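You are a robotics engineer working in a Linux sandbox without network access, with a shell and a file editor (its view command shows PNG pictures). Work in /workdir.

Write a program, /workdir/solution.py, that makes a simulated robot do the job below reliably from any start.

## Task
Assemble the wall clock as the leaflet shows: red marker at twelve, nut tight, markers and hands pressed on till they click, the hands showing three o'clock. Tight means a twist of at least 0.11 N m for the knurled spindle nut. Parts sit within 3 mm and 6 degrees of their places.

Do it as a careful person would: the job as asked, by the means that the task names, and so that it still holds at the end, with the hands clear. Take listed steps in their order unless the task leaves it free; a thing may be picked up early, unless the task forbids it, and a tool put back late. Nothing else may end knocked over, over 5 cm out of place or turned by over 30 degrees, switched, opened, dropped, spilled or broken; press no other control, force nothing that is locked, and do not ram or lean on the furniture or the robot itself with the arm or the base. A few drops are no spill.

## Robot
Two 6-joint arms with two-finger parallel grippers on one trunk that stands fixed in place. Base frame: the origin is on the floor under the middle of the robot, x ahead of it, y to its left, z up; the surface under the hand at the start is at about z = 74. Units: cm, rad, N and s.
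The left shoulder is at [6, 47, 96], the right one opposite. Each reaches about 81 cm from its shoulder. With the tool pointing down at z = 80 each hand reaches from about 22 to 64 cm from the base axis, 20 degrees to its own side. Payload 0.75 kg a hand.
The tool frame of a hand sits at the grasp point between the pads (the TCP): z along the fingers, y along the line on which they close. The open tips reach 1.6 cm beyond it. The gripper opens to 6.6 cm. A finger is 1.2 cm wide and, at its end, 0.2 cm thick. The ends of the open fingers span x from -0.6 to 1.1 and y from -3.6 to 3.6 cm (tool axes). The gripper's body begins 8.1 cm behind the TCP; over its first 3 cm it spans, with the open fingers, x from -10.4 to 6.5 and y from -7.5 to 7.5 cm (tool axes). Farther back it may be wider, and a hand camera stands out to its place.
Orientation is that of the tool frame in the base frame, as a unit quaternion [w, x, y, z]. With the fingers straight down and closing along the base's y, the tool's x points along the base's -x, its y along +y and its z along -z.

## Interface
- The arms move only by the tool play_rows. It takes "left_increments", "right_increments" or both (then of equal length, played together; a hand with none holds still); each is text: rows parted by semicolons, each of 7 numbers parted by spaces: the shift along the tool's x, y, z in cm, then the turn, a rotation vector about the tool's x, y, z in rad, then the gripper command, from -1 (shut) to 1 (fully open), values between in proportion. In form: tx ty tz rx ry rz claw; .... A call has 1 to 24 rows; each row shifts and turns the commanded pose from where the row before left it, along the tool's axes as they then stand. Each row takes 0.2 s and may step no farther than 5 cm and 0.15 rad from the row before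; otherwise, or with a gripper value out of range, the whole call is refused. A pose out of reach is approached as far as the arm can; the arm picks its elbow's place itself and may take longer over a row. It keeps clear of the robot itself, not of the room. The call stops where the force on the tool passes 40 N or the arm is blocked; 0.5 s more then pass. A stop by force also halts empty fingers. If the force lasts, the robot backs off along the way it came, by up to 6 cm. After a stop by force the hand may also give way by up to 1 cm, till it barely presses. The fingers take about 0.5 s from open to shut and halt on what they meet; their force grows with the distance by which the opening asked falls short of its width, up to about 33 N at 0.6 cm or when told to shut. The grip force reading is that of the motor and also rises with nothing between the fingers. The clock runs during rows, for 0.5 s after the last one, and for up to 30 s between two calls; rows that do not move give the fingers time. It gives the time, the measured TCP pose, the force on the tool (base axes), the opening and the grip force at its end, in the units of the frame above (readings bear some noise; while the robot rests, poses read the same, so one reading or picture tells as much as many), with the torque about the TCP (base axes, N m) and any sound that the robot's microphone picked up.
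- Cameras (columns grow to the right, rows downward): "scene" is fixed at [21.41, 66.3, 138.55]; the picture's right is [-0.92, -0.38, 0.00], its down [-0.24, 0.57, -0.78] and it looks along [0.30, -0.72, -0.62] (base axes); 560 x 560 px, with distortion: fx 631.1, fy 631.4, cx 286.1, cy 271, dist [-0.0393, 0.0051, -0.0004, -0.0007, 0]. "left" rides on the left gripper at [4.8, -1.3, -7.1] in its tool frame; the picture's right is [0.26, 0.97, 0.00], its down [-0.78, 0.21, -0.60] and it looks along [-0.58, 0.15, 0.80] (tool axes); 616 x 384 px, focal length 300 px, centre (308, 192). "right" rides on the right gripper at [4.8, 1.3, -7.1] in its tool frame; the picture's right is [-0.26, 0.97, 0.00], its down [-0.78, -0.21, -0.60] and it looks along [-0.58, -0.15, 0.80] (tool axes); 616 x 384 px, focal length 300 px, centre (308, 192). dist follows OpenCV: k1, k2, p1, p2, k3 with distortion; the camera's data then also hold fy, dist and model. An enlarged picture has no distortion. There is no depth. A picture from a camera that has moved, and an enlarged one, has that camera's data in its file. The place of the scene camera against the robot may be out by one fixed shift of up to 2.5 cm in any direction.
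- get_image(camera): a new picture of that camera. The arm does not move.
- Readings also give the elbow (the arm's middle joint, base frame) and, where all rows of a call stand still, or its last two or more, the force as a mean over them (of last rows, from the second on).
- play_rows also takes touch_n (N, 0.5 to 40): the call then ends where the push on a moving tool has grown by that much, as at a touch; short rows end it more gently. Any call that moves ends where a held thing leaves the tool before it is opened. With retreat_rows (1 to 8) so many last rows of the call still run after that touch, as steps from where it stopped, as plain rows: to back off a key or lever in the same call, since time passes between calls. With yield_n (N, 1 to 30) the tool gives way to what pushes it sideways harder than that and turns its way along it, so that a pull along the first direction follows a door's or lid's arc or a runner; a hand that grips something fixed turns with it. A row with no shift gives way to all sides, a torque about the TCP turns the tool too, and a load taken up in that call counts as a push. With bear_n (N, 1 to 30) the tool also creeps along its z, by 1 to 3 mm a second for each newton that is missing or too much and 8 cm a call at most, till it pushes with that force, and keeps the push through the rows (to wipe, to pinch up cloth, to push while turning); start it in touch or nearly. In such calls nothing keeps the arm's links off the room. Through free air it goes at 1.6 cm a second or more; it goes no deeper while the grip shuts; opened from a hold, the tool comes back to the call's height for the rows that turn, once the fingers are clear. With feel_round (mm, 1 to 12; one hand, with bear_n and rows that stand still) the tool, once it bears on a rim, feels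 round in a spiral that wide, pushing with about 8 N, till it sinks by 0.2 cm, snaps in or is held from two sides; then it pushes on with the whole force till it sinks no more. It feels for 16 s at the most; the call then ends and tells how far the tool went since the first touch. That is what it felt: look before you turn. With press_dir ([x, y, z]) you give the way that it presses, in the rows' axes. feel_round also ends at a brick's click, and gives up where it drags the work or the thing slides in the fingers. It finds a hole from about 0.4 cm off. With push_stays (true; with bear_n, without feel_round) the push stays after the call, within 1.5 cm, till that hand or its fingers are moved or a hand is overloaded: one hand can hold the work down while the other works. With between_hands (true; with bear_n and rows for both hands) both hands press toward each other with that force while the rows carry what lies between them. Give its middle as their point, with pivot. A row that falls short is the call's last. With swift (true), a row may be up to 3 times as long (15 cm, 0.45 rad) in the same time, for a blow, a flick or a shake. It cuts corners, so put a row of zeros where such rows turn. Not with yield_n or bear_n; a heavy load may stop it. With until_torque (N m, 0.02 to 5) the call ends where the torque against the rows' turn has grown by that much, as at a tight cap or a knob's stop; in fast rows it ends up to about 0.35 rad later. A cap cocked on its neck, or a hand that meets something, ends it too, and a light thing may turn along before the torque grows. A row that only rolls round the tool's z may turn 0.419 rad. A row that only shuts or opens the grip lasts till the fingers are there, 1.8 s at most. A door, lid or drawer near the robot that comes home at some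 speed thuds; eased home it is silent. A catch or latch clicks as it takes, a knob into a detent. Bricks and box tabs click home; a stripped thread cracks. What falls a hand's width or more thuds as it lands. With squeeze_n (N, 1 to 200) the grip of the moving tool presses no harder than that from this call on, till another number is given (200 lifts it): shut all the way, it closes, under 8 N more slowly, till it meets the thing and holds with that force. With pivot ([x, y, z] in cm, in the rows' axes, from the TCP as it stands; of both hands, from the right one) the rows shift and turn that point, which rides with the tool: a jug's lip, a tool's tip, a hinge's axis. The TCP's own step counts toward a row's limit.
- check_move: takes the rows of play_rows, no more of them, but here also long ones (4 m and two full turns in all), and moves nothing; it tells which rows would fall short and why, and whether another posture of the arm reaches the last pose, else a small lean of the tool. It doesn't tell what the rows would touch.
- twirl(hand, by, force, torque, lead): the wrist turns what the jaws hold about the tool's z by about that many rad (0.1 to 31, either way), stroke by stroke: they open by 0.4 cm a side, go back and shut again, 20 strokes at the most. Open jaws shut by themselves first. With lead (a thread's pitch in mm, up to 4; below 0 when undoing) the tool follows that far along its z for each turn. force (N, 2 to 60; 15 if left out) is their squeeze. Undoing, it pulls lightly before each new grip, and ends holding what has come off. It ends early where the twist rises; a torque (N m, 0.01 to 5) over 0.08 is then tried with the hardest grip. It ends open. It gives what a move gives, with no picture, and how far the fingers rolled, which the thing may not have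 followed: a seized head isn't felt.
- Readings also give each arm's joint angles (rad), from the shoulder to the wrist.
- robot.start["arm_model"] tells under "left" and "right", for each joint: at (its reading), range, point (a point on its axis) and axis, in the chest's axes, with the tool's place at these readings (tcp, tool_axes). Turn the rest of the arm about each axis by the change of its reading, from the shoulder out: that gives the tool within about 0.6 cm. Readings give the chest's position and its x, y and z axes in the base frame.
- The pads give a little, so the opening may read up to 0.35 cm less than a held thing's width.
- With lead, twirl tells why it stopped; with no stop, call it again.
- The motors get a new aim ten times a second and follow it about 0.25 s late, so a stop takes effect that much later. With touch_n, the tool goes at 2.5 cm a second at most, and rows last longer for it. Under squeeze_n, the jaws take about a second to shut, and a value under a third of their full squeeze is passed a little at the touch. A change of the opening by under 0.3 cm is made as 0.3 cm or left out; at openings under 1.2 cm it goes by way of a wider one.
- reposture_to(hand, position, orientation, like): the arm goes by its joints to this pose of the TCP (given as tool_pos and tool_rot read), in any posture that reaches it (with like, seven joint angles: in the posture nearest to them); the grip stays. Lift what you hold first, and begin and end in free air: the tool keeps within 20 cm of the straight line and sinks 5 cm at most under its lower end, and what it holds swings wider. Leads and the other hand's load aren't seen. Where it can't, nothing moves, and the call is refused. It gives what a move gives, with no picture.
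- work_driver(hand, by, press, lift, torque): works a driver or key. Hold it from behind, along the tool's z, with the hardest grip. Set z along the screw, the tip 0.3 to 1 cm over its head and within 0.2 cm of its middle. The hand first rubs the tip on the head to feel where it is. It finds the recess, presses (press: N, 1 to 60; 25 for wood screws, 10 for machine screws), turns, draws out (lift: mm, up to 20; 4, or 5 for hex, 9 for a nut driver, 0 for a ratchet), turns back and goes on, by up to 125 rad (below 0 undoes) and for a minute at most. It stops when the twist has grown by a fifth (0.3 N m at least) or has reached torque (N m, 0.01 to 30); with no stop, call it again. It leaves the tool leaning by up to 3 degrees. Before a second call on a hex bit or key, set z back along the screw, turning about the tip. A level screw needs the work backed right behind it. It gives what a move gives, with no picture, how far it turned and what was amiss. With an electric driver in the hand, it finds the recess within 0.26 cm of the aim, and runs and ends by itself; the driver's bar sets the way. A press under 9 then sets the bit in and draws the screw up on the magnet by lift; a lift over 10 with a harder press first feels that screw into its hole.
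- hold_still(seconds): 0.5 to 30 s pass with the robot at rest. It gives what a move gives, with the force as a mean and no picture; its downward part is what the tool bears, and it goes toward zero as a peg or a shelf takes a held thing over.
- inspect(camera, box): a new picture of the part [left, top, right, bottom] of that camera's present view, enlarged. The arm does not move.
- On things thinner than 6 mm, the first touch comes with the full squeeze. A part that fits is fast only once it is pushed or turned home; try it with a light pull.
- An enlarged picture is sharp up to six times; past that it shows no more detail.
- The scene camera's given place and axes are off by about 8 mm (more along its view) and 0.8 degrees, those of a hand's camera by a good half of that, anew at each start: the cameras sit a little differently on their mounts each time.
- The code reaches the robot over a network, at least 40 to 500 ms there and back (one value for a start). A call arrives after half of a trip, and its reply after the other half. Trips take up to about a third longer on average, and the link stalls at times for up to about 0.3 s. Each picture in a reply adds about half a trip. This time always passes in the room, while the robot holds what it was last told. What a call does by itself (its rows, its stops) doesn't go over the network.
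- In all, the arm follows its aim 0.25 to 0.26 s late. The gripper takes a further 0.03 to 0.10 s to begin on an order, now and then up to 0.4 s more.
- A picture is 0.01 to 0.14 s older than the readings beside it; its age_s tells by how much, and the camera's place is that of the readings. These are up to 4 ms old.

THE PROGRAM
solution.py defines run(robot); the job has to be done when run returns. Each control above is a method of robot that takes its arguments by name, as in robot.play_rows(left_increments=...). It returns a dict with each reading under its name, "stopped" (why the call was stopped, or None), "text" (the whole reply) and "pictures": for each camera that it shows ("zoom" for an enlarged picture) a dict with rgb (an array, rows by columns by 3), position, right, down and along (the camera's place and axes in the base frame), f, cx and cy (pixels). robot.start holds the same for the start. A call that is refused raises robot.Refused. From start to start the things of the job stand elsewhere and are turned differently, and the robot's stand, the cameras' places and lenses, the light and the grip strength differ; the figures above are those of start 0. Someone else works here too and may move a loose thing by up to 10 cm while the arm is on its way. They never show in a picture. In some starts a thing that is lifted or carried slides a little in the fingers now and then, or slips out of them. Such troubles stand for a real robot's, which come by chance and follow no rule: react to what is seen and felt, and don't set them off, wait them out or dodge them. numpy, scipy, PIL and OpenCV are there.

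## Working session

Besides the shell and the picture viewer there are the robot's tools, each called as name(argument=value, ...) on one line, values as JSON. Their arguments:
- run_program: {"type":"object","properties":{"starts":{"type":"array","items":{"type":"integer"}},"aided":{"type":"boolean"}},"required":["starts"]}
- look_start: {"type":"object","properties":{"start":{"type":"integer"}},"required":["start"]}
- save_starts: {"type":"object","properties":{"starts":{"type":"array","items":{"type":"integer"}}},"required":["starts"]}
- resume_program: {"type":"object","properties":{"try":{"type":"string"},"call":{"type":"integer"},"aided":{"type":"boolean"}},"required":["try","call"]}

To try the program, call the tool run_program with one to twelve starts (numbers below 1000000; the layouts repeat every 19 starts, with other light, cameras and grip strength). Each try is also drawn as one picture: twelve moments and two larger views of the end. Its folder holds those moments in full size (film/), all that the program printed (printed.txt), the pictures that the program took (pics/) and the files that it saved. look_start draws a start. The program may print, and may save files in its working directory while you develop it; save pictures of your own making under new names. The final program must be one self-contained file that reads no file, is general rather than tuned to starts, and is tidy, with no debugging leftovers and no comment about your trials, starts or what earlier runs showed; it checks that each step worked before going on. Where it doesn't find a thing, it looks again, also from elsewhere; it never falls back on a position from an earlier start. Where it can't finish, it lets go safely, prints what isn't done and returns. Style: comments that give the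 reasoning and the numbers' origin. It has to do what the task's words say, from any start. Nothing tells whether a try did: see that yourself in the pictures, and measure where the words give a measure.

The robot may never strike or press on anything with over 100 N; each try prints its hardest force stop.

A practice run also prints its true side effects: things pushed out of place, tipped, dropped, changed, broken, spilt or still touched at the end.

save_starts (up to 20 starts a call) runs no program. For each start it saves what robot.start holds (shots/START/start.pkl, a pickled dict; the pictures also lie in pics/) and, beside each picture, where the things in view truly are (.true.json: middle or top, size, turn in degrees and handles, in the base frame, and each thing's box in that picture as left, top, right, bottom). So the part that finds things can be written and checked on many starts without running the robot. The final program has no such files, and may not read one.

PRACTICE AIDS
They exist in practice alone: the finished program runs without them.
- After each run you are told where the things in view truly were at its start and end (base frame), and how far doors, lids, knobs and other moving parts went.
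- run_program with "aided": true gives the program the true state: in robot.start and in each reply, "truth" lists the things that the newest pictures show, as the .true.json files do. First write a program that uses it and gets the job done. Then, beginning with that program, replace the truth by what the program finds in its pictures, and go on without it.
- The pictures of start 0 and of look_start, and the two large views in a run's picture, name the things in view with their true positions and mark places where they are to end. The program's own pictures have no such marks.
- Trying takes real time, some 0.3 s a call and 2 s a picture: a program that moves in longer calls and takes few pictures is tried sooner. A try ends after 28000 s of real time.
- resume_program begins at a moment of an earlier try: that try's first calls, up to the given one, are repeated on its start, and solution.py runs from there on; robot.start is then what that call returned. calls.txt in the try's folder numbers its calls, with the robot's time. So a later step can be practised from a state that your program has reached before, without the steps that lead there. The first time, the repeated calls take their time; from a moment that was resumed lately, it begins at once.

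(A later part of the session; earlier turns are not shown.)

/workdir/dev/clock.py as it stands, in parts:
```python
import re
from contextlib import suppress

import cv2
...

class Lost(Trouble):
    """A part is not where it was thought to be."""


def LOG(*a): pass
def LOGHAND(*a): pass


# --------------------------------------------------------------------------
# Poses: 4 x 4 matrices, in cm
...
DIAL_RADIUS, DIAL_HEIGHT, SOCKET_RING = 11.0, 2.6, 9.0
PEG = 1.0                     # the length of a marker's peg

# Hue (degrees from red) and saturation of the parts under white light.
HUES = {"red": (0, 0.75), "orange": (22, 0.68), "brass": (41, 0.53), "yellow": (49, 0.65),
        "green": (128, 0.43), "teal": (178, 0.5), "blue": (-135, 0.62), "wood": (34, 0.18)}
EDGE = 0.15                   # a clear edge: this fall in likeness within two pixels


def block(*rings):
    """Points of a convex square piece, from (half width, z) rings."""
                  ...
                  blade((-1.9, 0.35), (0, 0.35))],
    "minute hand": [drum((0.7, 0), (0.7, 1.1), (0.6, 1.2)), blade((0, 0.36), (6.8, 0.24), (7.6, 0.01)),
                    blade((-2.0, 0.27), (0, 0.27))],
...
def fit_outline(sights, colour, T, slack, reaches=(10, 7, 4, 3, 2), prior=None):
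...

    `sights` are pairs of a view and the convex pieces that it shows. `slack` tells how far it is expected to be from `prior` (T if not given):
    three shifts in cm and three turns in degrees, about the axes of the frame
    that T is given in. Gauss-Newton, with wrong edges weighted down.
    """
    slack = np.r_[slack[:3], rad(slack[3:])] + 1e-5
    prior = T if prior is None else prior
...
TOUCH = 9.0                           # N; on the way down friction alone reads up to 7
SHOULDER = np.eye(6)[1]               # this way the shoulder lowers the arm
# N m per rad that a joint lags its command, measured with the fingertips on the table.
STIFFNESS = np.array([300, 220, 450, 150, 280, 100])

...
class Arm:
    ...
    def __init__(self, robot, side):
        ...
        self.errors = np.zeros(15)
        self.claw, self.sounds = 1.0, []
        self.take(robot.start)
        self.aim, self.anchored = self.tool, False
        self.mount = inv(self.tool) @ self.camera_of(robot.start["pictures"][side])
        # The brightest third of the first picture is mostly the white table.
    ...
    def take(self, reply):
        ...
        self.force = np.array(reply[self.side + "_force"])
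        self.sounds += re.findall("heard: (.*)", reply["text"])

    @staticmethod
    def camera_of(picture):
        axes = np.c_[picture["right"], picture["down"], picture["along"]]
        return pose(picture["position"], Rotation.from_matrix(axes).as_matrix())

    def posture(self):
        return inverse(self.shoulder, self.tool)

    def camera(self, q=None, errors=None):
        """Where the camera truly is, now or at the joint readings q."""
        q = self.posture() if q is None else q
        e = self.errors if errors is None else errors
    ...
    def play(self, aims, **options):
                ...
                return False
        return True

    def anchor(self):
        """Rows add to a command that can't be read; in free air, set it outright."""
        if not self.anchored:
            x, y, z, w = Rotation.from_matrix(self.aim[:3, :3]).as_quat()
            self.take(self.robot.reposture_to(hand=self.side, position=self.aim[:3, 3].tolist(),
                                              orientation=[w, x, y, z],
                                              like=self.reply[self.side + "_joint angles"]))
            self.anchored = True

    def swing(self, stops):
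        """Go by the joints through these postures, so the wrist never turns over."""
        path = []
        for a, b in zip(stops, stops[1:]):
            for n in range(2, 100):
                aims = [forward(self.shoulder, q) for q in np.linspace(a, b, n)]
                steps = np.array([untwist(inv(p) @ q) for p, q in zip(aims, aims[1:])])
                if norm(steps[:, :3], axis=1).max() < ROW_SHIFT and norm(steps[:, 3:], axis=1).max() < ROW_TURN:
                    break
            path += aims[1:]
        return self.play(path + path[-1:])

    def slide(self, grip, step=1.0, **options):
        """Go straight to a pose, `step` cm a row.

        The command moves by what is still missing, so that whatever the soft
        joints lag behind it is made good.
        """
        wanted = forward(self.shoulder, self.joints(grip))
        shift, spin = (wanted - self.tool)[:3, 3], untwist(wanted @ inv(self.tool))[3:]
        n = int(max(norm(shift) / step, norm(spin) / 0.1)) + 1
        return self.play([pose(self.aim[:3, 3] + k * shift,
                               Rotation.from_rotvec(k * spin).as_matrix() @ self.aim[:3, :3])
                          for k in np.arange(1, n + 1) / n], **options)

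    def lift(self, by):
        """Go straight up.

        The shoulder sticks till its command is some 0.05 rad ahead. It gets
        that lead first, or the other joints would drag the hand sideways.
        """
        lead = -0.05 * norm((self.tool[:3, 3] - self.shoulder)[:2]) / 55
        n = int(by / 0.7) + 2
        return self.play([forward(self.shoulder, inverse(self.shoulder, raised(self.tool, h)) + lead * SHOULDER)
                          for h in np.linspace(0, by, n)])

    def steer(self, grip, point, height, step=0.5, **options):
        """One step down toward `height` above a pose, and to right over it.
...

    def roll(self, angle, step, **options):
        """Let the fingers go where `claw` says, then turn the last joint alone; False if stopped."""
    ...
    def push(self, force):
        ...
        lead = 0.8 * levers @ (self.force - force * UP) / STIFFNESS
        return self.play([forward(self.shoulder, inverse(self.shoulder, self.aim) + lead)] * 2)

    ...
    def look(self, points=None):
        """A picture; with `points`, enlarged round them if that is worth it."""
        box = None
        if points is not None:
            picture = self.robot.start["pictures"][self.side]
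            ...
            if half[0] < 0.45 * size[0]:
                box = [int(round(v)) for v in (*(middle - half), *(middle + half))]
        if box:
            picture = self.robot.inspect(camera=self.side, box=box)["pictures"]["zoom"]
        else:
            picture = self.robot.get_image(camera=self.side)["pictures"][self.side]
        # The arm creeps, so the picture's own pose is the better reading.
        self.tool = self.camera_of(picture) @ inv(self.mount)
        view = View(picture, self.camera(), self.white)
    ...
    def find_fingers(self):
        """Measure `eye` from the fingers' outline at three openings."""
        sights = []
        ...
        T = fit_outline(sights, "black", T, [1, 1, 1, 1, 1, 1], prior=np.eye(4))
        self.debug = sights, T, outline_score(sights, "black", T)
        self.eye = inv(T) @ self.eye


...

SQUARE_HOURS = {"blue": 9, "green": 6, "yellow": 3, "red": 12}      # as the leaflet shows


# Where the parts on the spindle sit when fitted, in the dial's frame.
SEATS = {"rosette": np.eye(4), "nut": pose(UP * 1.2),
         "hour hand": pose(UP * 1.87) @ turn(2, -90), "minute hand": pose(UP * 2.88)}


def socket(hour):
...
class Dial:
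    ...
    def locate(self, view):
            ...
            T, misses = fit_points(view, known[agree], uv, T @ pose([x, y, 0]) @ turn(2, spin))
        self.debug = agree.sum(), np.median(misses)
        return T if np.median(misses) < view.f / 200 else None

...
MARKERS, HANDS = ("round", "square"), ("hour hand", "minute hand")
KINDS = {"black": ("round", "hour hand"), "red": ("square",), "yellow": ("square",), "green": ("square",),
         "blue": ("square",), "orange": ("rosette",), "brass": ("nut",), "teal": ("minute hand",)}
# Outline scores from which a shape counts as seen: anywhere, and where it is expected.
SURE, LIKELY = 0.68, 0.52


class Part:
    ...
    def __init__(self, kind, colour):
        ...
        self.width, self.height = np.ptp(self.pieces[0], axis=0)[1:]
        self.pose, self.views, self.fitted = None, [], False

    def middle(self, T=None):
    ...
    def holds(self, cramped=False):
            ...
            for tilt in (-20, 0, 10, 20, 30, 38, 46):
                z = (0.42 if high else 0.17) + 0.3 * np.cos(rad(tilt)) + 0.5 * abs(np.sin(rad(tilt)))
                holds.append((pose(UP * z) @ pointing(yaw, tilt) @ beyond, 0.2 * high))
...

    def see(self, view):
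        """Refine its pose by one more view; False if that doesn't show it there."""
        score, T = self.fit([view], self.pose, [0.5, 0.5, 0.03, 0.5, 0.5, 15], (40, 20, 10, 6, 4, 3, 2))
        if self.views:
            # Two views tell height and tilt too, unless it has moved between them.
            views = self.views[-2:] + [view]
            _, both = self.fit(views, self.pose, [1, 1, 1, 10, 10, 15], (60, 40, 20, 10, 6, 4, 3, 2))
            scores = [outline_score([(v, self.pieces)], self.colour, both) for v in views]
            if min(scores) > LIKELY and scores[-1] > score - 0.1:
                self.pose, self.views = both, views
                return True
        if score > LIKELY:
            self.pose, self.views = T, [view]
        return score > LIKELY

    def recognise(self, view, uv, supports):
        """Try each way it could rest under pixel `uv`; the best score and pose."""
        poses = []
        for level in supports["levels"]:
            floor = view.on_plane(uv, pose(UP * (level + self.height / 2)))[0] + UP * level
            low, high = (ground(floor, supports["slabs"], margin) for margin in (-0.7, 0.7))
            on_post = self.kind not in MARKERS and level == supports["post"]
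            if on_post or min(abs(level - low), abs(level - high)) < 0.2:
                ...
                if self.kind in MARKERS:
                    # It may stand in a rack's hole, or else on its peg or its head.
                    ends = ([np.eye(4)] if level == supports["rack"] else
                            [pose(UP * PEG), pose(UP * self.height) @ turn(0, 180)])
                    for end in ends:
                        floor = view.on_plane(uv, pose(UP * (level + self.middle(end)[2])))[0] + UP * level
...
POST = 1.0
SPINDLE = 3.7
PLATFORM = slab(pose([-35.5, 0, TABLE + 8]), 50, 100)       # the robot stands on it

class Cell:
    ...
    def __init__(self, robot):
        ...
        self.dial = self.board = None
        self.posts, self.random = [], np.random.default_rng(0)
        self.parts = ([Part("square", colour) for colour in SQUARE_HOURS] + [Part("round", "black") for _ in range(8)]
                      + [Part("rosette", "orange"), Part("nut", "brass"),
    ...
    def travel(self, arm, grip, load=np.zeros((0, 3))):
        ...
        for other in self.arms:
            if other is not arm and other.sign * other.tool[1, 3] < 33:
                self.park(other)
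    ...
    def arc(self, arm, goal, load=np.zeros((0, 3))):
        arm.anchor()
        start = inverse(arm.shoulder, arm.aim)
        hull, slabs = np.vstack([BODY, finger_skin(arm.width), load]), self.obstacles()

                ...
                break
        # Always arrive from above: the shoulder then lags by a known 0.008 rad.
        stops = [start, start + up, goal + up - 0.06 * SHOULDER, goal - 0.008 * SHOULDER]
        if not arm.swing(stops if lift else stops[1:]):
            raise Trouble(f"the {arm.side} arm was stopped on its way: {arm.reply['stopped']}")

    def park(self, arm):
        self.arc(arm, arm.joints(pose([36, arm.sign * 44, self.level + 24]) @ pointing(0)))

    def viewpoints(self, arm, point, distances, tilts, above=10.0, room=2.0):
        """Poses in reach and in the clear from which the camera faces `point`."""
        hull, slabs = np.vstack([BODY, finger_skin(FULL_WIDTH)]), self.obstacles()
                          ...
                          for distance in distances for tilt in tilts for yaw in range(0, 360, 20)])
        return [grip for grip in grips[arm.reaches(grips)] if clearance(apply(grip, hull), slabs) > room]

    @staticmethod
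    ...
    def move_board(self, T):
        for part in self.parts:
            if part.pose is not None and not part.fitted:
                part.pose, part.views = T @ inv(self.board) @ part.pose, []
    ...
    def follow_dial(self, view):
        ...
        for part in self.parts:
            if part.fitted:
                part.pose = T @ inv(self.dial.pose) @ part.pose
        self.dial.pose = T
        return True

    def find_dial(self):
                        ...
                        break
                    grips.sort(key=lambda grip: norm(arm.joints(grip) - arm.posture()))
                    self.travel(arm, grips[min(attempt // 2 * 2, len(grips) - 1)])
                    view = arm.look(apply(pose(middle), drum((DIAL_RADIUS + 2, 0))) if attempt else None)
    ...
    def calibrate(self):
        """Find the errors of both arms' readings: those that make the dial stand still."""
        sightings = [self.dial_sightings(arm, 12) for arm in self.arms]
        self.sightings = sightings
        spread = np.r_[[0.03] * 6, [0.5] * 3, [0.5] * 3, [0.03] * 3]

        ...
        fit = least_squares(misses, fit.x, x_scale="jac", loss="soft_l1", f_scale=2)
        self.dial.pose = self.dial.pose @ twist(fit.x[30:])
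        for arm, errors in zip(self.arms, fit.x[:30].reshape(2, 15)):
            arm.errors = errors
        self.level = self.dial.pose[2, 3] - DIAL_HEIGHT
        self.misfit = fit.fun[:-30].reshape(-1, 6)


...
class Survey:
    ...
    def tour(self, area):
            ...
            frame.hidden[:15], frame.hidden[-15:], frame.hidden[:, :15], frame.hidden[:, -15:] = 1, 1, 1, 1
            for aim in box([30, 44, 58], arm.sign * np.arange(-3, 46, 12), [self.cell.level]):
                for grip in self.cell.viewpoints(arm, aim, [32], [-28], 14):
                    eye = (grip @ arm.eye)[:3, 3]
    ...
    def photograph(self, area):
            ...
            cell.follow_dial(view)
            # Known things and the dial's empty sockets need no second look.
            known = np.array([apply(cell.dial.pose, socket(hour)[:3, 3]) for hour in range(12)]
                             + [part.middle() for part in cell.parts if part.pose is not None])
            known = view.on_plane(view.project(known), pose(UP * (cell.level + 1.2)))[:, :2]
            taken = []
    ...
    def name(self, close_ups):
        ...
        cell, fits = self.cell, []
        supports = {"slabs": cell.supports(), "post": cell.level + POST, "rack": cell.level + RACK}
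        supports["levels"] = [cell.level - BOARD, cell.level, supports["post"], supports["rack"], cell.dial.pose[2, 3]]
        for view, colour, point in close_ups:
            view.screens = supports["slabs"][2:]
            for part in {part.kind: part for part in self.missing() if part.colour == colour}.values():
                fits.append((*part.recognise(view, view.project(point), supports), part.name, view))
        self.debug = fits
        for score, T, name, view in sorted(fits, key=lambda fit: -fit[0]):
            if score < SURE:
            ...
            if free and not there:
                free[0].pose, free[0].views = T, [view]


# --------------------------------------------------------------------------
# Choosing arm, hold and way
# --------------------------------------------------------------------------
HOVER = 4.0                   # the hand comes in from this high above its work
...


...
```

```bash
cd /workdir; cat runs/034_start0/printed.txt | cut -c1-170 | head -60; echo; head -30 runs/031_start0/printed.txt | cut -c1-220; cat runs/032_start0/printed.txt | cut -c1-150 | head -30
```

```text
black hour hand right 0.3 20 False
   down [ 0.4 -0.4  0.9] F [ 9  5 -1] w 2.23 
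[-0.    0.17  0.79 -2.03  2.03  0.36]
swing  cmd -130  131   24 | mv -125  132   52 | dqc  406   28 -194 -411  463 | lag    0   -4  -17    1    3 | F   -8   -9    0 q2 1.01
  dial True [-0.12 -0.17 -0.02] [ 0.04  0.   -0.01] 208
   inhand [-1.7 -0.2  0. ] [1.2 2.3 0.9] 0.93
slide  cmd    1    2  -11 | mv    3    3  -12 | dqc    9   -7   63  -44  -90 | lag    3  -13   -3  -10   -4 | F    4    3    2 q2 1.07
steer  cmd   -1    0   -6 | mv   -1   -1   -5 | dqc    0    7    6    2   -7 | lag    1   -8  -12   -1    3 | F   -5   -5    1 q2 1.08
steer  cmd    0    0   -6 | mv    0    0   -3 | dqc    0    8    6   -2  -14 | lag    1   -4   -8   -2   -5 | F   -2   -3    3 q2 1.09
steer  cmd    0    0   -3 | mv    0    1   -3 | dqc    0    4    3   -1   -8 | lag    2   -6   -3   -5   -7 | F   -1   -2    3 q2 1.09
   inhand [-0. -0.  0.] [ 0.5  0.6 -0. ] 0.95
   over [-0.2 -0.  41.3] F [-1 -2  3] w 1.29 
steer  cmd    0    0   -5 | mv    0    1   -5 | dqc    0    7    5   -4  -12 | lag    1  -10    4   -6  -14 | F   -2   -3    2 q2 1.09
   h3.6 [-0.   0.7 36.3] F [-2 -3  2] w 1.29 
steer  cmd    0   -1   -4 | mv    1    1   -1 | dqc    0    6    4   -4   -7 | lag    1   -5    6   -8  -10 | F    0    1    4 q2 1.10
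   h3.2 [ 1.2  1.9 35.6] F [0 1 4] w 1.29 
steer  cmd   -1   -2   -8 | mv   -1   -2   -8 | dqc    0   11    6   -4   -5 | lag    1   -1   -5    0    3 | F   -5   -5    4 q2 1.10
   h2.8 [ 0.5 -0.1 27.5] F [-5 -5  4] w 1.29 
steer  cmd    0    0   -3 | mv    0    0    0 | dqc    0    4    2    2   -4 | lag    1    2   -2    1   -1 | F   -4   -7    5 q2 1.11
   h2.5 [ 0.6  0.  27.4] F [-4 -7  5] w 1.29 
steer  cmd   -1    0   -6 | mv    0    0   -6 | dqc    0    8    4    0   -9 | lag    0   -1    2    8   -1 | F    2    2    5 q2 1.11
   h2.2 [ 1.   0.3 21.6] F [2 2 5] w 1.29 
push   cmd   -1   -1   -4 | mv    0    0   -2 | dqc    0    7    1    1   -1 | lag    0    3    2    7    0 | F    1    0    6 q2 1.11
push   cmd    0   -1   -3 | mv    0    0   -1 | dqc   -1    5    1    0    0 | lag   -1    9    0   10    4 | F   -2   -1   13 q2 1.11
push   cmd    0    1    2 | mv    0    0    0 | dqc    1   -3    0    1    1 | lag    1    7   -2    6    6 | F   -4   -5    7 q2 1.11
push   cmd   -3   -5  -12 | mv    0    0    0 | dqc   -1   16    7    2    4 | lag    0   23    5    9   11 | F    5    6   15 q2 1.12
push   cmd    1    2    2 | mv    0    0    0 | dqc    1   -1   -3   -1   -4 | lag   -1   22    1   11    6 | F    1    1   15 q2 1.11
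push   cmd   -2   -1   -6 | mv    0    0   -1 | dqc    0    9    2    1   -1 | lag    0   29    0   14   12 | F    5    4   18 q2 1.12
TRUTH ([49.2, -7.4, 79.9], -90.0, 0, [79.4, 80.3])

   down [-0.3 -0.6 -0.5] F [1 2 2] w 3.24 
[ 0.76  0.94  0.92  0.01  1.14 -1.17]
0 2.40 tq -0.086 F [4. 5. 5.] w 2.3 [-2.7  2.  12. ] [] (154.0, [79.0, 79.9])
1 4.78 tq -0.006 F [-4. -1.  0.] w 2.3 [-1.2  1.1 10.6] [] None
2 7.16 tq -0.056 F [0. 1. 2.] w 2.35 [ 0.1  0.9 10.8] [] None
3 9.54 tq -0.083 F [-1.  0.  0.] w 2.3 [-2.2  1.1 10.7] [] None
  tight 0.8 -0.095 []
4 11.12 tq 0.016 F [-2. -3. -1.] w 2.3 [-0.1  0.3 10.5] ['stopped in row 7 (right hand): the torque grew by the amount asked; the commanded pose is now the measured one'] (-7.0, [78.8, 79.8])
5 13.51 tq -0.072 F [4. 4. 4.] w 2.3 [ 1.  -0.  11.6] [] None
6 15.89 tq -0.094 F [3. 6. 1.] w 2.35 [-0.6  0.7 10.6] [] None
7 18.29 tq -0.031 F [-2. -1. -0.] w 2.32 [-0.2  0.3 11.4] [] None
8 20.67 tq -0.066 F [2. 3. 0.] w 2.37 [-0.7  0.4 10.9] [] (-168.0, [78.6, 79.6])
9 23.04 tq -0.024 F [-3. -2.  1.] w 2.3 [-0.4  0.5 11.9] [] None
10 25.43 tq -0.064 F [-1.  0. -0.] w 2.37 [-1.2  0.6 10.7] [] None
11 27.83 tq -0.032 F [-3. -4.  1.] w 2.3 [-0.4  0.1 10.9] [] None
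12 30.21 tq -0.041 F [-3. -2.  0.] w 2.37 [ 0.3 -0.2 12.2] [] (12.0, [78.5, 79.4])
13 32.59 tq -0.027 F [-9. -8.  0.] w 2.3 [-0.5  0.1 11. ] [] None
14 34.97 tq -0.085 F [-2. -1. -1.] w 2.35 [-0.2  0.  10.8] [] None
15 37.34 tq -0.084 F [-0. -1. -1.] w 2.3 [-1.2  0.1 10.6] [] None
  tight 0.25 0.131 ['stopped in row 7 (right hand): the torque grew by the amount asked; the commanded pose is now the measured one']
16 38.27 tq 0.134 F [7. 6. 4.] w 2.3 [-0.2 -0.7  9.9] ['stopped in row 4 (right hand): the torque grew by the amount asked; the commanded pose is now the measured one'] (-86.0, [78.3, 79.2])
free [np.float64(-0.025), np.float64(-0.011), np.float64(-0.033), np.float64(-0.015), np.float64(0.056), np.float64(0.017), np.float64(0.08), np.float
0 0.017 lag 0.024 -0.217 [7. 7. 7.] [] -87.0
1 0.043 lag 0.027 -0.267 [-2. -1.  1.] [] None
2 0.074 lag 0.026 -0.234 [-0. -1. -1.] [] None
3 0.107 lag 0.024 -0.179 [-7. -6. -0.] [] -88.0
4 0.140 lag 0.021 -0.114 [6. 5. 3.] [] None
5 0.172 lag 0.018 -0.093 [-7. -6.  0.] [] None
6 0.199 lag 0.022 -0.068 [6. 5. 3.] [] -88.0
7 0.227 lag 0.023 -0.203 [-7. -6. -0.] [] None
8 0.253 lag 0.028 -0.274 [-8. -6. -1.] [] None
9 0.279 lag 0.032 -0.29 [2. 1. 1.] [] -89.0
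10 0.319 lag 0.022 -0.251 [-7. -6. -0.] [] None
11 0.338 lag 0.033 -0.306 [-5. -3.  0.] [] None
12 0.369 lag 0.031 -0.364 [7. 6. 5.] [] -92.0
13 0.392 lag 0.038 -0.356 [-5. -5.  1.] [] None
14 0.472 lag 0.038 -0.435 [1. 2. 4.] [] None
15 0.546 lag 0.044 -0.513 [ 1. -0.  4.] [] -98.0
16 0.629 lag 0.041 -0.432 [-8. -6. -1.] [] None
17 0.717 lag 0.033 -0.362 [-5. -5.  5.] [] None
18 0.803 lag 0.027 -0.244 [-5. -3.  5.] [] -99.0
19 0.876 lag 0.034 -0.386 [-4. -3.  8.] [] None
20 0.962 lag 0.028 -0.325 [-8. -6.  4.] [] None
21 1.036 lag 0.035 -0.371 [-2. -0.  4.] [] -106.0
22 1.117 lag 0.034 -0.401 [-2.  1.  4.] [] None
23 1.195 lag 0.035 -0.361 [-10.  -7.   1.] [] None
```

View /workdir/start0/pics/000_scene.png

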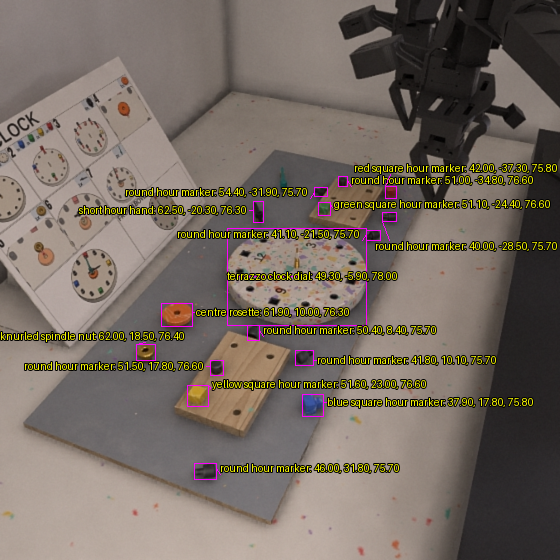

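```bash
cd /workdir; python3 --version; df -h /workdir | tail -1; du -sh runs; cp -r dev/src dev/src_ctx5
python3 - <<'P'
import re
def sub(f,a,b,n=1):
    p='/workdir/dev/src/'+f; s=open(p).read(); assert s.count(a)>=1,(f,a); open(p,'w').write(s.replace(a,b) if n==0 else s.replace(a,b,n))
sub('10_geometry.py','''import re
from contextlib import suppress
''','''"""Assemble the wall clock as its leaflet shows.

The arms' readings are off by degrees, and the parts fit within millimetres.
So the program first calibrates both arms against the dial, and then finds the
parts by fitting their outlines to the hand cameras' pictures. Each part is
seen again before it is taken, measured in the fingers, steered into its place
and checked: by its click, by the twist it takes, or in a picture. After a
mishap the part is set down or searched for, and the step is tried again.
"""

import re
from contextlib import suppress
from itertools import islice
''')
sub('10_geometry.py','''class Lost(Trouble):
    """A part is not where it was thought to be."""


def LOG(*a): pass
def LOGHAND(*a): pass


''','')
sub('30_view.py','''    `sights` are pairs of a view and the convex pieces that it shows. `slack` tells how far it is expected to be from `prior` (T if not given):
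    three shifts in cm and three turns in degrees, about the axes of the frame
    that T is given in. Gauss-Newton, with wrong edges weighted down.
''','''    `sights` are pairs of a view and the convex pieces that it shows. `slack`
    tells how far it is expected to be from `prior` (T if not given): three
    shifts in cm and three turns in degrees, about the axes of the frame that
    T is given in. Gauss-Newton, with wrong edges weighted down.
''')
# ---- arm
sub('40_arm.py','''SHOULDER = np.eye(6)[1]               # this way the shoulder lowers the arm
''','''SHOULDER = np.eye(6)[1]               # this way the shoulder lowers the arm
STICKING = 0.05                       # rad; it rises only once its command is this far ahead
''')
sub('40_arm.py','''        self.claw, self.sounds = 1.0, []
        self.take(robot.start)
        self.aim, self.anchored = self.tool, False
''','''        self.claw, self.clicked, self.parked = 1.0, False, False
        self.take(robot.start)
        self.aim, self.anchored = self.tool, False
        self.sag = 0.0            # how far the shoulder hangs below its command on the way down
''')
sub('40_arm.py','''        self.sounds += re.findall("heard: (.*)", reply["text"])
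''','''        self.twist = -np.dot(reply[self.side + "_wrist_torque"], self.tool[:3, 2])
        self.listen(reply)

    def listen(self, reply):
        self.clicked |= bool(re.search("heard: .*(snap|click)", reply["text"]))
''')
sub('40_arm.py','''            self.take(self.robot.reposture_to(hand=self.side, position=self.aim[:3, 3].tolist(),
                                              orientation=[w, x, y, z],
                                              like=self.reply[self.side + "_joint angles"]))
            self.anchored = True
''','''            with suppress(self.robot.Refused):
                self.take(self.robot.reposture_to(hand=self.side, position=self.aim[:3, 3].tolist(),
                                                  orientation=[w, x, y, z],
                                                  like=self.reply[self.side + "_joint angles"]))
                self.anchored = True
''')
s=open('/workdir/dev/src/40_arm.py').read()
a=s.index('    def swing(self'); b=s.index('    def steer(self')
s=s[:a]+'''    def swing(self, stops):
        """Go by the joints through these postures, so the wrist never turns over."""
        path = []
        for a, b in zip(stops, stops[1:]):
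            for n in range(2, 100):
                aims = [forward(self.shoulder, q) for q in np.linspace(a, b, n)]
                steps = np.array([untwist(inv(p) @ q) for p, q in zip(aims, aims[1:])])
                if norm(steps[:, :3], axis=1).max() < ROW_SHIFT and norm(steps[:, 3:], axis=1).max() < ROW_TURN:
                    break
            path += aims[1:]
        if not self.play(path + path[-1:]):
            raise Trouble(f"the {self.side} arm was stopped: {self.reply['stopped']}")

    def slide(self, grip):
        """Go to a pose close by, and arrive with the shoulder on its way down.

        The command moves by what is still missing, so that whatever the soft
        joints lag behind it is made good.
        """
        start, wanted = self.command(), self.joints(grip)
        goal = start + wanted - self.posture()
        goal[1] = wanted[1] - self.sag
        if wanted[1] < self.posture()[1] - 0.004:
            self.swing([start, start - STICKING * SHOULDER, goal - 1.2 * STICKING * SHOULDER, goal])
        else:
            self.swing([start, (start + goal) / 2, goal])

    def lift(self, by):
        """Go straight up. The shoulder gets its lead first, or the other joints would drag the hand sideways."""
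        lead = -STICKING * norm((self.tool[:3, 3] - self.shoulder)[:2]) / 55
        return self.play([forward(self.shoulder, inverse(self.shoulder, raised(self.tool, h)) + lead * SHOULDER)
                          for h in np.linspace(0, by, int(by / 0.7) + 2)])

'''+s[b:]
a=s.index('    def steer(self'); b=s.index('    def roll(self')
s=s[:a]+'''    def steer(self, grip, point, height):
        """One step down toward `height` above a pose, and to right over it.

        What counts is where `point` (grip frame) gets to. Its last millimetres
        sideways are made by the wrist alone, whose joints stick the least; and
        the hand never goes up, as the shoulder would not follow.
        """
        miss = apply(grip, point) - apply(self.grip(), point)
        sink = min(miss[2] + height, 0)
        miss[2] = 0
        if norm(miss) > 0.4:
            return self.slide(raised(grip, self.height_over(grip, point) + sink / 2))
        wrist, along = self.aim[:3, 3] - HAND * self.aim[:3, 2], self.aim[:3, 2]
        miss[2] = -miss @ along / min(along[2], -0.6)
        spin = Rotation.from_rotvec(np.cross(along, miss) / (HAND + 1.5 + point[2])).as_matrix()
        n = int(-sink / 0.5) + 1
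        if not self.play([pose(wrist + k / n * sink * UP, spin) @ shifted(self.aim, -wrist) for k in range(1, n + 1)]):
            raise Trouble(f"the {self.side} arm was stopped: {self.reply['stopped']}")

    def lower(self, grip, point, height=0.0, within=0.08):
        """Come down to `height` over a pose; False if it met something first.

        The shoulder moves in jumps of up to 0.45 cm, so the last step is made
        no shorter than that, and the last 0.15 cm are not insisted on.
        """
        for _ in range(12):
            left = self.height_over(grip, point) - height
            if self.force[2] > TOUCH or left < 0.15 and self.off_line(grip, point) < within:
                break
            stay = left if left < 0.15 else 0 if left < 0.9 else max(0.55, 0.45 * left)
            self.steer(grip, point, height + stay)
        return self.height_over(grip, point) - height < 0.25

'''+s[b:]
open('/workdir/dev/src/40_arm.py','w').write(s)
sub('40_arm.py','''    def posture(self):
        return inverse(self.shoulder, self.tool)
''','''    def posture(self):
        return inverse(self.shoulder, self.tool)

    def command(self):
        return inverse(self.shoulder, self.aim)
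''')
sub('40_arm.py','inverse(self.shoulder, self.aim) + lead)] * 2)','self.command() + lead)] * 2)')
sub('40_arm.py','''        if box:
            picture = self.robot.inspect(camera=self.side, box=box)["pictures"]["zoom"]
        else:
            picture = self.robot.get_image(camera=self.side)["pictures"][self.side]
''','''        reply = self.robot.inspect(camera=self.side, box=part) if part else self.robot.get_image(camera=self.side)
        picture = reply["pictures"]["zoom" if part else self.side]
        self.listen(reply)
''')
sub('40_arm.py','        box = None\n','        part = None\n')
sub('40_arm.py','                box = [int(round','                part = [int(round')
sub('40_arm.py','''"""Measure `eye` from the fingers' outline at three openings."""''','''"""Measure `eye` from the fingers' outline at three openings; False if that isn't clear."""''')
sub('40_arm.py','''        self.debug = sights, T, outline_score(sights, "black", T)
        self.eye = inv(T) @ self.eye
''','''        if outline_score(sights, "black", T) < SURE:
            return False
        self.eye = inv(T) @ self.eye
        return True
''')
# ---- dial
sub('50_dial.py','''SQUARE_HOURS = {"blue": 9, "green": 6, "yellow": 3, "red": 12}      # as the leaflet shows


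# Where the parts on the spindle sit when fitted, in the dial's frame.
SEATS = {"rosette": np.eye(4), "nut": pose(UP * 1.2),
         "hour hand": pose(UP * 1.87) @ turn(2, -90), "minute hand": pose(UP * 2.88)}
''','''SQUARE_HOURS = {"blue": 9, "green": 6, "yellow": 3, "red": 12}      # as the leaflet shows

# Where the parts on the spindle sit when fitted, in the dial's frame.
SEATS = {"rosette": np.eye(4), "nut": pose(UP * 0.8),
         "hour hand": pose(UP * 1.9) @ turn(2, -90), "minute hand": pose(UP * 2.9)}
SPINDLE = 3.7
NUT_TRAVEL = 0.7              # the nut meets its thread this far over its seat
''')
sub('50_dial.py','        self.debug = agree.sum(), np.median(misses)\n','')
sub('60_cell.py','SPINDLE = 3.7\n','')
# ---- parts
sub('55_parts.py','''# Outline scores from which a shape counts as seen: anywhere, and where it is expected.
SURE, LIKELY = 0.68, 0.52
''','')
sub('55_parts.py','''KINDS = {"black": ("round", "hour hand"), "red": ("square",), "yellow": ("square",), "green": ("square",),
         "blue": ("square",), "orange": ("rosette",), "brass": ("nut",), "teal": ("minute hand",)}
''','')
sub('20_shapes.py','''within two pixels
''','''within two pixels
# Outline scores from which a shape counts as seen: anywhere, and where it is expected.
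SURE, LIKELY = 0.68, 0.52
''')
sub('55_parts.py','''        self.pose, self.views, self.fitted = None, [], False
''','''        self.pose, self.views = None, []
        self.place = None         # in the dial's frame, once it has been put there
        self.done, self.tries = False, 0
''')
sub('55_parts.py','z = (0.42 if high else 0.17)','z = (0.5 if high else 0.2)')
s=open('/workdir/dev/src/55_parts.py').read()
a=s.index('    def see(self'); b=s.index('    def recognise(self')
s=s[:a]+'''    def see(self, view):
        """Refine its pose by one more view; False if that doesn't show it there."""
        score, T = self.fit([view], self.pose, [0.5, 0.5, 0.03, 0.5, 0.5, 15], (40, 20, 10, 6, 4, 3, 2))
        views = self.views[-2:] + [view]
        if self.views:
            # Two views tell height and tilt too, unless it has moved between
            # them. Where they bear out how it was thought to rest, that is the more exact.
            _, both = self.fit(views, self.pose, [1, 1, 1, 10, 10, 15], (60, 40, 20, 10, 6, 4, 3, 2))
            scores = [outline_score([(v, self.pieces)], self.colour, both) for v in views]
            if min(scores) < LIKELY or scores[-1] < score - 0.1:
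                views = [view]
            elif (score < scores[-1] - 0.1 or norm(self.middle(both) - self.middle(T)) > 0.35
                  or angle_between(both[:3, 2], T[:3, 2]) > 10):
                score, T = scores[-1], both
        if score > LIKELY:
            self.pose, self.views = T, views
        return score > LIKELY

'''+s[b:]
open('/workdir/dev/src/55_parts.py','w').write(s)
sub('55_parts.py','''                    # It may stand in a rack's hole, or else on its peg or its head.
                    ends = ([np.eye(4)] if level == supports["rack"] else
                            [pose(UP * PEG), pose(UP * self.height) @ turn(0, 180)])
''','''                    # It may stand in a rack's hole, loose in a socket, or on its peg or its head.
                    ends = ([np.eye(4)] if level == supports["rack"] else
                            [pose(UP * PEG), pose(UP * self.height) @ turn(0, 180)]
                            + [pose(UP * PROUD)] * (level == supports["dial"]))
''')
sub('20_shapes.py','''# the length of a marker's peg
''','''# the length of a marker's peg
PROUD = 0.3                   # markers and hands rest this high over their seats till they are pressed
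''')
# ---- cell
sub('60_cell.py','''        self.posts, self.random = [], np.random.default_rng(0)
''','''        self.lost_at = None       # where a part was last known to be, till it has been searched for
        self.posts, self.random = [], np.random.default_rng(0)
''')
sub('60_cell.py','if other is not arm and other.sign * other.tool[1, 3] < 33:','if other is not arm and not other.parked:')
sub('60_cell.py','''        arm.anchor()
        start = inverse(arm.shoulder, arm.aim)
''','''        arm.anchor()
        start, arm.parked = arm.command(), False
''')
sub('60_cell.py','''        # Always arrive from above: the shoulder then lags by a known 0.008 rad.
        stops = [start, start + up, goal + up - 0.06 * SHOULDER, goal - 0.008 * SHOULDER]
        if not arm.swing(stops if lift else stops[1:]):
            raise Trouble(f"the {arm.side} arm was stopped on its way: {arm.reply['stopped']}")
''','''        # Always arrive from above: the shoulder then hangs only about 0.008 rad low.
        stops = [start, start + up, goal + up - 1.2 * STICKING * SHOULDER, goal - 0.008 * SHOULDER]
        arm.swing(stops if lift else stops[1:])
        arm.sag = (arm.posture() - arm.command())[1]
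''')
sub('60_cell.py','''self.level + 24]) @ pointing(0)))
''','''self.level + 24]) @ pointing(0)))
        arm.parked = True
''')
sub('60_cell.py','''    @staticmethod
    def nearest(arm, grips):
        return min(grips, key=lambda grip: norm(arm.joints(grip) - arm.posture()))

''','')
sub('60_cell.py','''"""Poses in reach and in the clear from which the camera faces `point`."""''','''"""Poses in reach and in the clear from which the camera faces `point`, the nearest first."""''')
sub('60_cell.py','''        return [grip for grip in grips[arm.reaches(grips)] if clearance(apply(grip, hull), slabs) > room]
''','''        return sorted((grip for grip in grips[arm.reaches(grips)] if clearance(apply(grip, hull), slabs) > room),
                      key=lambda grip: norm(arm.joints(grip) - arm.posture()))
''')
sub('60_cell.py','                    grips.sort(key=lambda grip: norm(arm.joints(grip) - arm.posture()))\n','')
sub('60_cell.py','if part.pose is not None and not part.fitted:','if part.pose is not None and part.place is None:')
sub('60_cell.py','''            if part.fitted:
                part.pose = T @ inv(self.dial.pose) @ part.pose
        self.dial.pose = T
        return True
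''','''            if part.place is not None:
                part.pose = T @ part.place
        self.dial.pose = T
        return True

    def refind_dial(self, arm, load=np.zeros((0, 3))):
        """Look for the dial from higher up, and then 10 cm to each side."""
        for x, y in ((0, 0), (0, 10), (0, -10), (-10, 0), (10, 0)):
            for grip in self.viewpoints(arm, self.dial.pose[:3, 3] + [x, y, 0], [27], [-25, -5], 14)[:1]:
                self.travel(arm, grip, load)
                if self.follow_dial(arm.look()):
                    return
        raise Trouble("the dial is not to be seen")
''')
sub('60_cell.py','''"""Find the errors of both arms' readings: those that make the dial stand still."""
        sightings = [self.dial_sightings(arm, 12) for arm in self.arms]
        self.sightings = sightings
''','''"""Find the errors of both arms' readings, those that make the dial stand still; False if none do."""
        sightings = [self.dial_sightings(arm, 12) for arm in self.arms]
        if min(map(len, sightings)) < 8:
            return False
''')
sub('60_cell.py','''        self.dial.pose = self.dial.pose @ twist(fit.x[30:])
''','''        # More than two stray sightings mean that the dial was moved meanwhile.
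        if (norm(fit.fun[:-30].reshape(-1, 6), axis=1) > 10).sum() > 2:
            return False
        self.dial.pose = self.dial.pose @ twist(fit.x[30:])
''')
sub('60_cell.py','''        self.misfit = fit.fun[:-30].reshape(-1, 6)
''','''        return True

    def prepare(self):
        """Get to know the fingers, the dial and the arms."""
        for arm in self.arms:
            # The black fingers show best over a bare part of the table.
            for x, y in ((28, 38), (24, 48), (24, 28), (40, 50)):
                self.travel(arm, arm.facing([x, arm.sign * y, TABLE], 24, 0, -20))
                if arm.find_fingers():
                    break
            else:
                raise Trouble(f"the {arm.side} fingers were not made out")
        for _ in range(3):
            self.find_dial()
            if self.calibrate():
                return
        raise Trouble("the arms could not be calibrated")
''')
# ---- survey
sub('65_survey.py','''            for aim in box([30, 44, 58], arm.sign * np.arange(-3, 46, 12), [self.cell.level]):
''','''            aims = box([30, 44, 58], arm.sign * np.arange(-3, 46, 12), [self.cell.level])
            # Scattered, so that a second search doesn't just repeat the first.
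            for aim in aims + self.cell.random.uniform(-2, 2, aims.shape) * [1, 1, 0]:
''')
sub('65_survey.py','''            # Known things and the dial's empty sockets need no second look.
            known = np.array([apply(cell.dial.pose, socket(hour)[:3, 3]) for hour in range(12)]
                             + [part.middle() for part in cell.parts if part.pose is not None])
''','''            # Known things need no second look, nor does the dial while it is bare.
            known = np.array([cell.dial.pose[:3, 3]] + [part.middle() for part in cell.parts if part.pose is not None])
''')
sub('65_survey.py','''        supports = {"slabs": cell.supports(), "post": cell.level + POST, "rack": cell.level + RACK}
        supports["levels"] = [cell.level - BOARD, cell.level, supports["post"], supports["rack"], cell.dial.pose[2, 3]]
''','''        levels = {"table": cell.level - BOARD, "board": cell.level, "post": cell.level + POST,
                  "rack": cell.level + RACK, "dial": cell.dial.pose[2, 3]}
''')
sub('65_survey.py','view.screens = supports["slabs"][2:]','view.screens = cell.supports()[2:]')
sub('65_survey.py','view.project(point), supports), part.name, view))','view.project(point), levels, cell.supports()), part.name, view))')
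sub('65_survey.py','        self.debug = fits\n','')
sub('65_survey.py','''                free[0].pose, free[0].views = T, [view]
''','''                free[0].pose, free[0].views = T, [view]
            for part in there:
                if part.name == name and len(part.views) == 1 and view is not part.views[0]:
                    part.see(view)
''')
s=open('/workdir/dev/src/55_parts.py').read()
s=s.replace('def recognise(self, view, uv, supports):','def recognise(self, view, uv, levels, supports):').replace('for level in supports["levels"]:','for name, level in levels.items():').replace('supports["slabs"]','supports')
s=s.replace('level == supports["post"]','name == "post"').replace('level == supports["rack"]','name == "rack"').replace('level == supports["dial"]','name == "dial"').replace('supports["post"]','levels["post"]')
open('/workdir/dev/src/55_parts.py','w').write(s)
# ---- plan
sub('70_plan.py','''LENIENT = -0.25
GAP = 0.42                    # between each open finger and the part
''','''GAP = 0.42                    # between each open finger and the part
# The room that the hand must have. A plan under way is not given up for the
# millimetre or two by which a grasp comes out differently.
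STRICT, LENIENT = 0.08, -0.25
''')
sub('70_plan.py','''    def __init__(self, cell, part, least=0.08):
        """`least` is the room that the hand must have. A plan under way is not
        given up for the millimetre or two by which a grasp comes out differently."""
''','''    def __init__(self, cell, part, least=STRICT):
''')
sub('70_plan.py','poses = (np.array(poses)[:, None] @ self.part.spins())','poses = (np.reshape(poses, (-1, 1, 4, 4)) @ self.part.spins())')
sub('70_plan.py','''    def picks(self):
''','''    def haven(self, arm, hold):
        """A good place nearby to set down what the arm holds."""
        here = arm.grip()[:3, 3]
        return min(((self.best(arm, hold, [T])[0] + extra + 0.02 * norm(T[:3, 3] - here), T)
                    for T, extra in islice(self.free_places(), 400)), key=lambda place: place[0])[1]

    def picks(self):
''')
P
cat > dev/src/80_carry.py <<'E'
# --------------------------------------------------------------------------
# Handling one part
# --------------------------------------------------------------------------

# Markers and hands click at 15 to 25 N; at 40 N the robot stops by itself.
FIRM, GENTLE = (14, 18, 22, 25, 28, 31, 33, 33), (8, 10, 12, 12)
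STROKE = 1.2                  # rad to each side, when turning the nut
# N m: the 0.11 that is asked for, up to 0.09 of the wrist's own friction, and a margin.
TIGHT = 0.25


class Load:
    """A part and the arm that handles it. `hold` is the grip's pose in the part's frame."""

    def __init__(self, cell, arm, part, hold):
        self.cell, self.arm, self.part, self.hold = cell, arm, part, hold
        self.width = part.grip_width(hold)
        self.held = False

    def in_grip(self, point):
        """A point of the part, in the grip frame."""
        return apply(inv(self.hold), point)

    def points(self):
        return self.in_grip(np.vstack(self.part.pieces))

    def pose(self):
        return self.arm.grip() @ inv(self.hold)

    def lose(self, why):
        """Give up knowing where the part is; it may yet have dropped into its place."""
        cell, part, self.held = self.cell, self.part, False
        if part.place is None:
            part.pose, cell.lost_at = None, self.arm.grip()[:3, 3]
        else:
            part.pose = cell.dial.pose @ part.place
        raise Trouble(why)

    def check(self):
        if self.arm.width < self.width - 0.5:
            self.lose("it slipped out of the fingers")

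    def descend(self, grip, point):
        """Bring the open fingers down to a pose; False if they met something."""
        for height in (2.6, 1.2, 1.4):
            self.arm.slide(raised(grip, height))
            if not self.arm.lower(grip, point):
                return False
            # The shoulder may have jumped too far.
            if self.arm.height_over(grip, point) > -0.2:
                break
        return True

    def take(self):
        cell, arm, part = self.cell, self.arm, self.part
        planned = Planner(cell, part, LENIENT).best(arm, self.hold, [part.pose])[1]
        arm.open_to(self.width + 2 * GAP)
        cell.travel(arm, raised(planned @ self.hold, HOVER))
        view = arm.look(part.middle() + drum((max(3.0, part.width), 0)))
        view.screens = cell.supports()[2:]
        if not part.see(view):
            self.lose("it is no longer where it was")
        # Of the poses that look the same, keep to the one that was planned for.
        T = max(part.pose @ part.spins(), key=lambda T: np.trace(T[:3, :3].T @ planned[:3, :3]))
        grip = T @ self.hold
        if not arm.reaches(grip) or Planner(cell, part, 0).crowding(grip, self.width + 2 * GAP) == np.inf:
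            raise Trouble("seen from close by, it can't be taken this way")
        if not self.descend(grip, self.in_grip(part.middle(np.eye(4)))):
            self.lose("the fingers met something on their way down")
        arm.open_to(0)
        # The pads give by up to 0.35 cm.
        if not -0.4 < arm.width - self.width < 0.15:
            self.lose(f"the fingers shut to {arm.width} cm")
        # It now sits where it lay, but midway between the fingers.
        self.hold, self.held = inv(T) @ arm.grip(), True
        across = self.in_grip(np.vstack(part.pieces if part.kind in MARKERS else part.pieces[:1]))[:, 1]
        self.hold = self.hold @ pose([0, (across.min() + across.max()) / 2, 0])
        if part.kind not in MARKERS and abs(T[2, 3] - cell.level - POST) < 0.4:
            cell.posts += [apply(inv(cell.board) @ T, piece) * [1, 1, 0] + UP * (POST + 0.5) for piece in part.pieces]
        part.pose, part.views = None, []
        arm.lift(3)
        self.check()

    def carry(self, T, height):
        """Bring it to `height` over the pose T."""
        self.cell.travel(self.arm, raised(T @ self.hold, height), self.points())
        self.check()

    def measure(self):
        """See how it sits: it turns about the closing line and slides under quite small loads."""
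        arm, part = self.arm, self.part
        view = arm.look(apply(arm.grip(), self.in_grip(part.middle(np.eye(4)))
                              + box(*[np.array([-1, 1]) * max(1.4, 0.6 * part.width)] * 3)))
        view.camera = arm.eye
        view.hidden = view.cover(fingers(arm.width), np.eye(4), 3)
        if part.colour != "black":
            # Faces seen at a glancing angle are paler, but belong to the part all the same.
            view.maps[part.colour] = np.minimum(view.likeness(part.colour), 0.4)
        # Work in a frame on the gripped spot with z along the line of sight:
        # that way one picture tells little, and the grasp itself tells more.
        spot = np.array([0, 0, -0.3])
        frame = pose(spot) @ turn(1, heading((spot - arm.eye[:3, 3])[[2, 0]]))
        view.camera, inside = inv(frame) @ arm.eye, inv(self.hold @ frame)
        sights = [(view, [apply(inside, piece) for piece in part.pieces])]
        yaw = 5 if part.kind in HANDS else 1
        for pivots, depth, spin in (([0], 0.02, 2), ([-20, 0, 20], 0.1, 10), ([-80, -60, -40, 40, 60, 80], 0.1, 10)):
            fits = [fit_outline(sights, part.colour, turn(1, pivot), [0.2, 0.05, depth, yaw, spin, yaw],
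                                (30, 20, 10, 6, 4, 3, 2)) for pivot in pivots]
            score, T = max(((outline_score(sights, part.colour, T), T) for T in fits), key=lambda fit: fit[0])
            if score > 0.8:
                break
        if score > LIKELY:
            self.hold = inv(frame @ T @ inside)
        return score > LIKELY

    def release(self):
        self.arm.open_to(self.width + 2 * GAP, squeeze_n=200)
        self.held = False
        self.arm.lift(HOVER - 1)

    def set_down(self, T):
        """Lay it at the pose T, or one that looks the same."""
        arm, part = self.arm, self.part
        T = Planner(self.cell, part, LENIENT).best(arm, self.hold, [T])[1]
        if T is None:
            raise Trouble("it can't be set down there as it is held")
        self.carry(T, HOVER)
        self.measure()
        arm.slide(raised(T @ self.hold, 2))
        arm.lower(T @ self.hold, self.in_grip(part.middle(np.eye(4))), 0.03, 0.3)
        part.pose = shifted(T, (part.middle(self.pose()) - part.middle(T)) * [1, 1, 0])
        self.release()

    def abandon(self):
        """After a mishap: get clear, and set the part down if it is still in the fingers."""
        arm = self.arm
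        if not self.held:
            return self.release()
        arm.lift(3)
        self.check()
        self.part.place = None
        self.measure()
        self.set_down(Planner(self.cell, self.part, LENIENT).haven(arm, self.hold))

    def enter(self, T, mouth):
        """Lower it to the pose T, which it begins to enter `mouth` cm higher; how high it stays."""
        arm = self.arm
        grip, lead = T @ self.hold, self.in_grip(-UP * PEG * (self.part.kind in MARKERS))
        arm.slide(raised(grip, mouth + 1.6))
        arm.lower(grip, lead, mouth + 0.5, 0.06)
        stalls, rest = 0, PROUD * (self.part.kind in MARKERS + HANDS)
        for _ in range(20):
            height = arm.height_over(grip, lead)
            if height < rest + 0.15 or stalls == 4:
                break
            if stalls or arm.force[2] > TOUCH:
                # It has met an edge. A light push with no side force lets the chamfers lead it in.
                arm.push(12)
                stalls = 0 if arm.height_over(grip, lead) < height - 0.1 else stalls + 1
            else:
                arm.steer(grip, lead, max(height - 0.45, rest))
            self.check()
        return arm.height_over(grip, lead)

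    def press(self, forces):
        """Push down with a rising force till it clicks, and then ease off."""
        arm = self.arm
        for force in forces:
            if arm.clicked or not arm.push(force):
                break
        self.ease()

    def ease(self):
        """Take the load off the joints, so that the hand doesn't lurch when it lets go."""
        arm = self.arm
        arm.play([forward(arm.shoulder, arm.posture() - arm.sag * SHOULDER)])

    def poke(self, height, forces):
        """Press with the fingertips on a part that stands `height` over its place."""
        cell, arm, part = self.cell, self.arm, self.part
        T = Planner(cell, part, LENIENT).best(arm, self.hold, [part.pose])[1]
        # The tips pass on both sides of the spindle where it stands out.
        arm.open_to({"rosette": 2.0, "nut": 1.3, "hour hand": 0.75}.get(part.kind, 0))
        cell.travel(arm, raised(T @ self.hold, HOVER + height))
        arm.slide(raised(T @ self.hold, 2 + height))
        arm.clicked = False
        arm.lower(T @ self.hold, np.zeros(3), height)
        self.press(forces)
        arm.lift(HOVER - 1)

    def screw_down(self, height):
        """Run the nut down from `height` over its seat, and tighten it; True once it takes the twist.

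        The robot's own twirl needs an upright tool, which the arm can't
        always hold this far out. So the last joint makes the strokes here.
        """
        cell, arm = self.cell, self.arm
        grip, axis = self.part.pose @ self.hold, arm.roll_axis()
        arm.open_to(self.width + 2 * GAP)
        cell.travel(arm, raised(grip, HOVER))
        if not self.descend(grip, axis):
            raise Trouble("the fingers met something on their way down")
        # The thread's pitch is 1.25 mm. Friction alone may end a stroke, so
        # the nut's stop is felt for only in the last 2 mm.
        free = (height - 0.2) / 0.125 * 2 * np.pi
        start, turned, seated = arm.posture()[5], 0.0, False
        while not seated:
            if turned > free + 25:
                raise Trouble("it turns and turns")
            arm.set_claw(0)
            seated = not arm.roll(2 * STROKE, 0.4, squeeze_n=8, **({"until_torque": 0.07} if turned > free else {}))
            self.check()
            turned += arm.posture()[5] - start
            arm.set_claw(self.width + 2 * GAP)
            arm.roll(start - arm.command()[5], 0.4, squeeze_n=200)
            # Dragging on the rosette would feel like a tight nut.
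            if arm.height_over(grip, axis) < -0.35:
                arm.slide(raised(grip, 0.7))
            arm.lower(grip, axis)
        # The pads slip at 0.2 to 0.5 N m, which spares the thread.
        arm.open_to(0)
        firm = 0
        for _ in range(int(2 * STROKE / 0.08)):
            arm.roll(0.08, 0.1)
            firm += arm.twist > TIGHT
            if firm == 2:
                break
        self.release()
        return firm == 2
E
cat > dev/src/85_job.py <<'E'
# --------------------------------------------------------------------------
# The job
# --------------------------------------------------------------------------

STEPS = ("square", "round", "rosette", "nut", "hour hand", "minute hand")       # the leaflet's order
SPARE_TRIES = 10              # mishaps that one step may have
HOME = 0.15                   # half of what an unpressed part stands proud; pictures tell 0.06 cm


class Job:
    """The leaflet's steps, each tried again after a mishap."""

    def __init__(self, robot):
        self.cell, self.load = Cell(robot), None
        self.mishaps = (Trouble, robot.Refused)

    def assemble(self):
        self.cell.prepare()
        Survey(self.cell).search()
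        if self.cell.board is None:
            raise Trouble("the board was not found")
        for kind in STEPS:
            self.step([part for part in self.cell.parts if part.kind == kind])

    def step(self, parts):
        for _ in range(len(parts) + SPARE_TRIES):
            if all(part.done for part in parts):
                break
            try:
                self.let_go()
                self.fit(self.choose([part for part in parts if not part.done]))
            except self.mishaps as trouble:
                print(f"Trying again ({parts[0].kind}): {trouble}")
        if not all(part.done for part in parts):
            raise Trouble("too many mishaps in one step")

    def let_go(self):
        if self.load is not None:
            self.load.abandon()
            self.load = None

    def leave(self):
        """Put down whatever is held, and take both hands clear."""
        for _ in range(3):
            with suppress(*self.mishaps):
                self.let_go()
        for arm in self.cell.arms:
            with suppress(*self.mishaps):
                if not arm.parked:
                    self.cell.park(arm)

    def choose(self, parts):
        """The part to fit next, after a search for any that has been lost."""
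        cell = self.cell
        if cell.lost_at is not None or all(part.pose is None for part in parts):
            Survey(cell).search(cell.lost_at)
            cell.lost_at = None
        found = [part for part in parts if part.pose is not None]
        if not found:
            raise Trouble(f"the {parts[0].name} was not found")

        def effort(part):
            if part.place is not None:
                return -1
            # Lying markers fit into fewer sockets, so they get the first choice.
            return Planner(cell, part).plan(self.goals(part))[0] + 2 * part.tries + 0.5 * abs(part.pose[2, 2])

        return min(found, key=effort) if len(found) > 1 else found[0]

    def goals(self, part):
        """The poses that the part may be fitted at."""
        cell = self.cell
        if part.kind not in MARKERS:
            return [cell.dial.pose @ SEATS[part.kind]]
        hours = [SQUARE_HOURS[part.colour]] if part.kind == "square" else [h for h in range(12) if h % 3]
        others = [other.middle() for other in cell.parts if other is not part and other.pose is not None]
        sockets = [cell.dial.pose @ socket(hour) for hour in hours]
        return [T for T in sockets if all(norm(T[:3, 3] - other) > 2.2 for other in others)]

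    def fit(self, part):
        part.tries += 1
        if part.place is None:
            # A dropped marker may have landed in a socket that is right for it.
            for T in self.goals(part):
                if norm(part.middle() - part.middle(T)) < 0.6 and angle_between(part.pose[:3, 2], T[:3, 2]) < 15:
                    part.place = inv(self.cell.dial.pose) @ T
        if part.place is None:
            self.fetch(part)
            self.put_on(part)
        if not part.done:
            self.finish(part)
        self.load = None

    def move(self, part, arm, hold, stopover=None):
        self.load = Load(self.cell, arm, part, hold)
        self.load.take()
        if stopover is not None:
            self.load.set_down(stopover)
            self.load = None

    def fetch(self, part):
        """Get the part in hand so that it can be fitted, setting it down on the way if need be."""
        for _ in range(5):
            _, arm, hold, stopover = Planner(self.cell, part).plan(self.goals(part))
            if arm is None:
                self.make_room(part)
                continue
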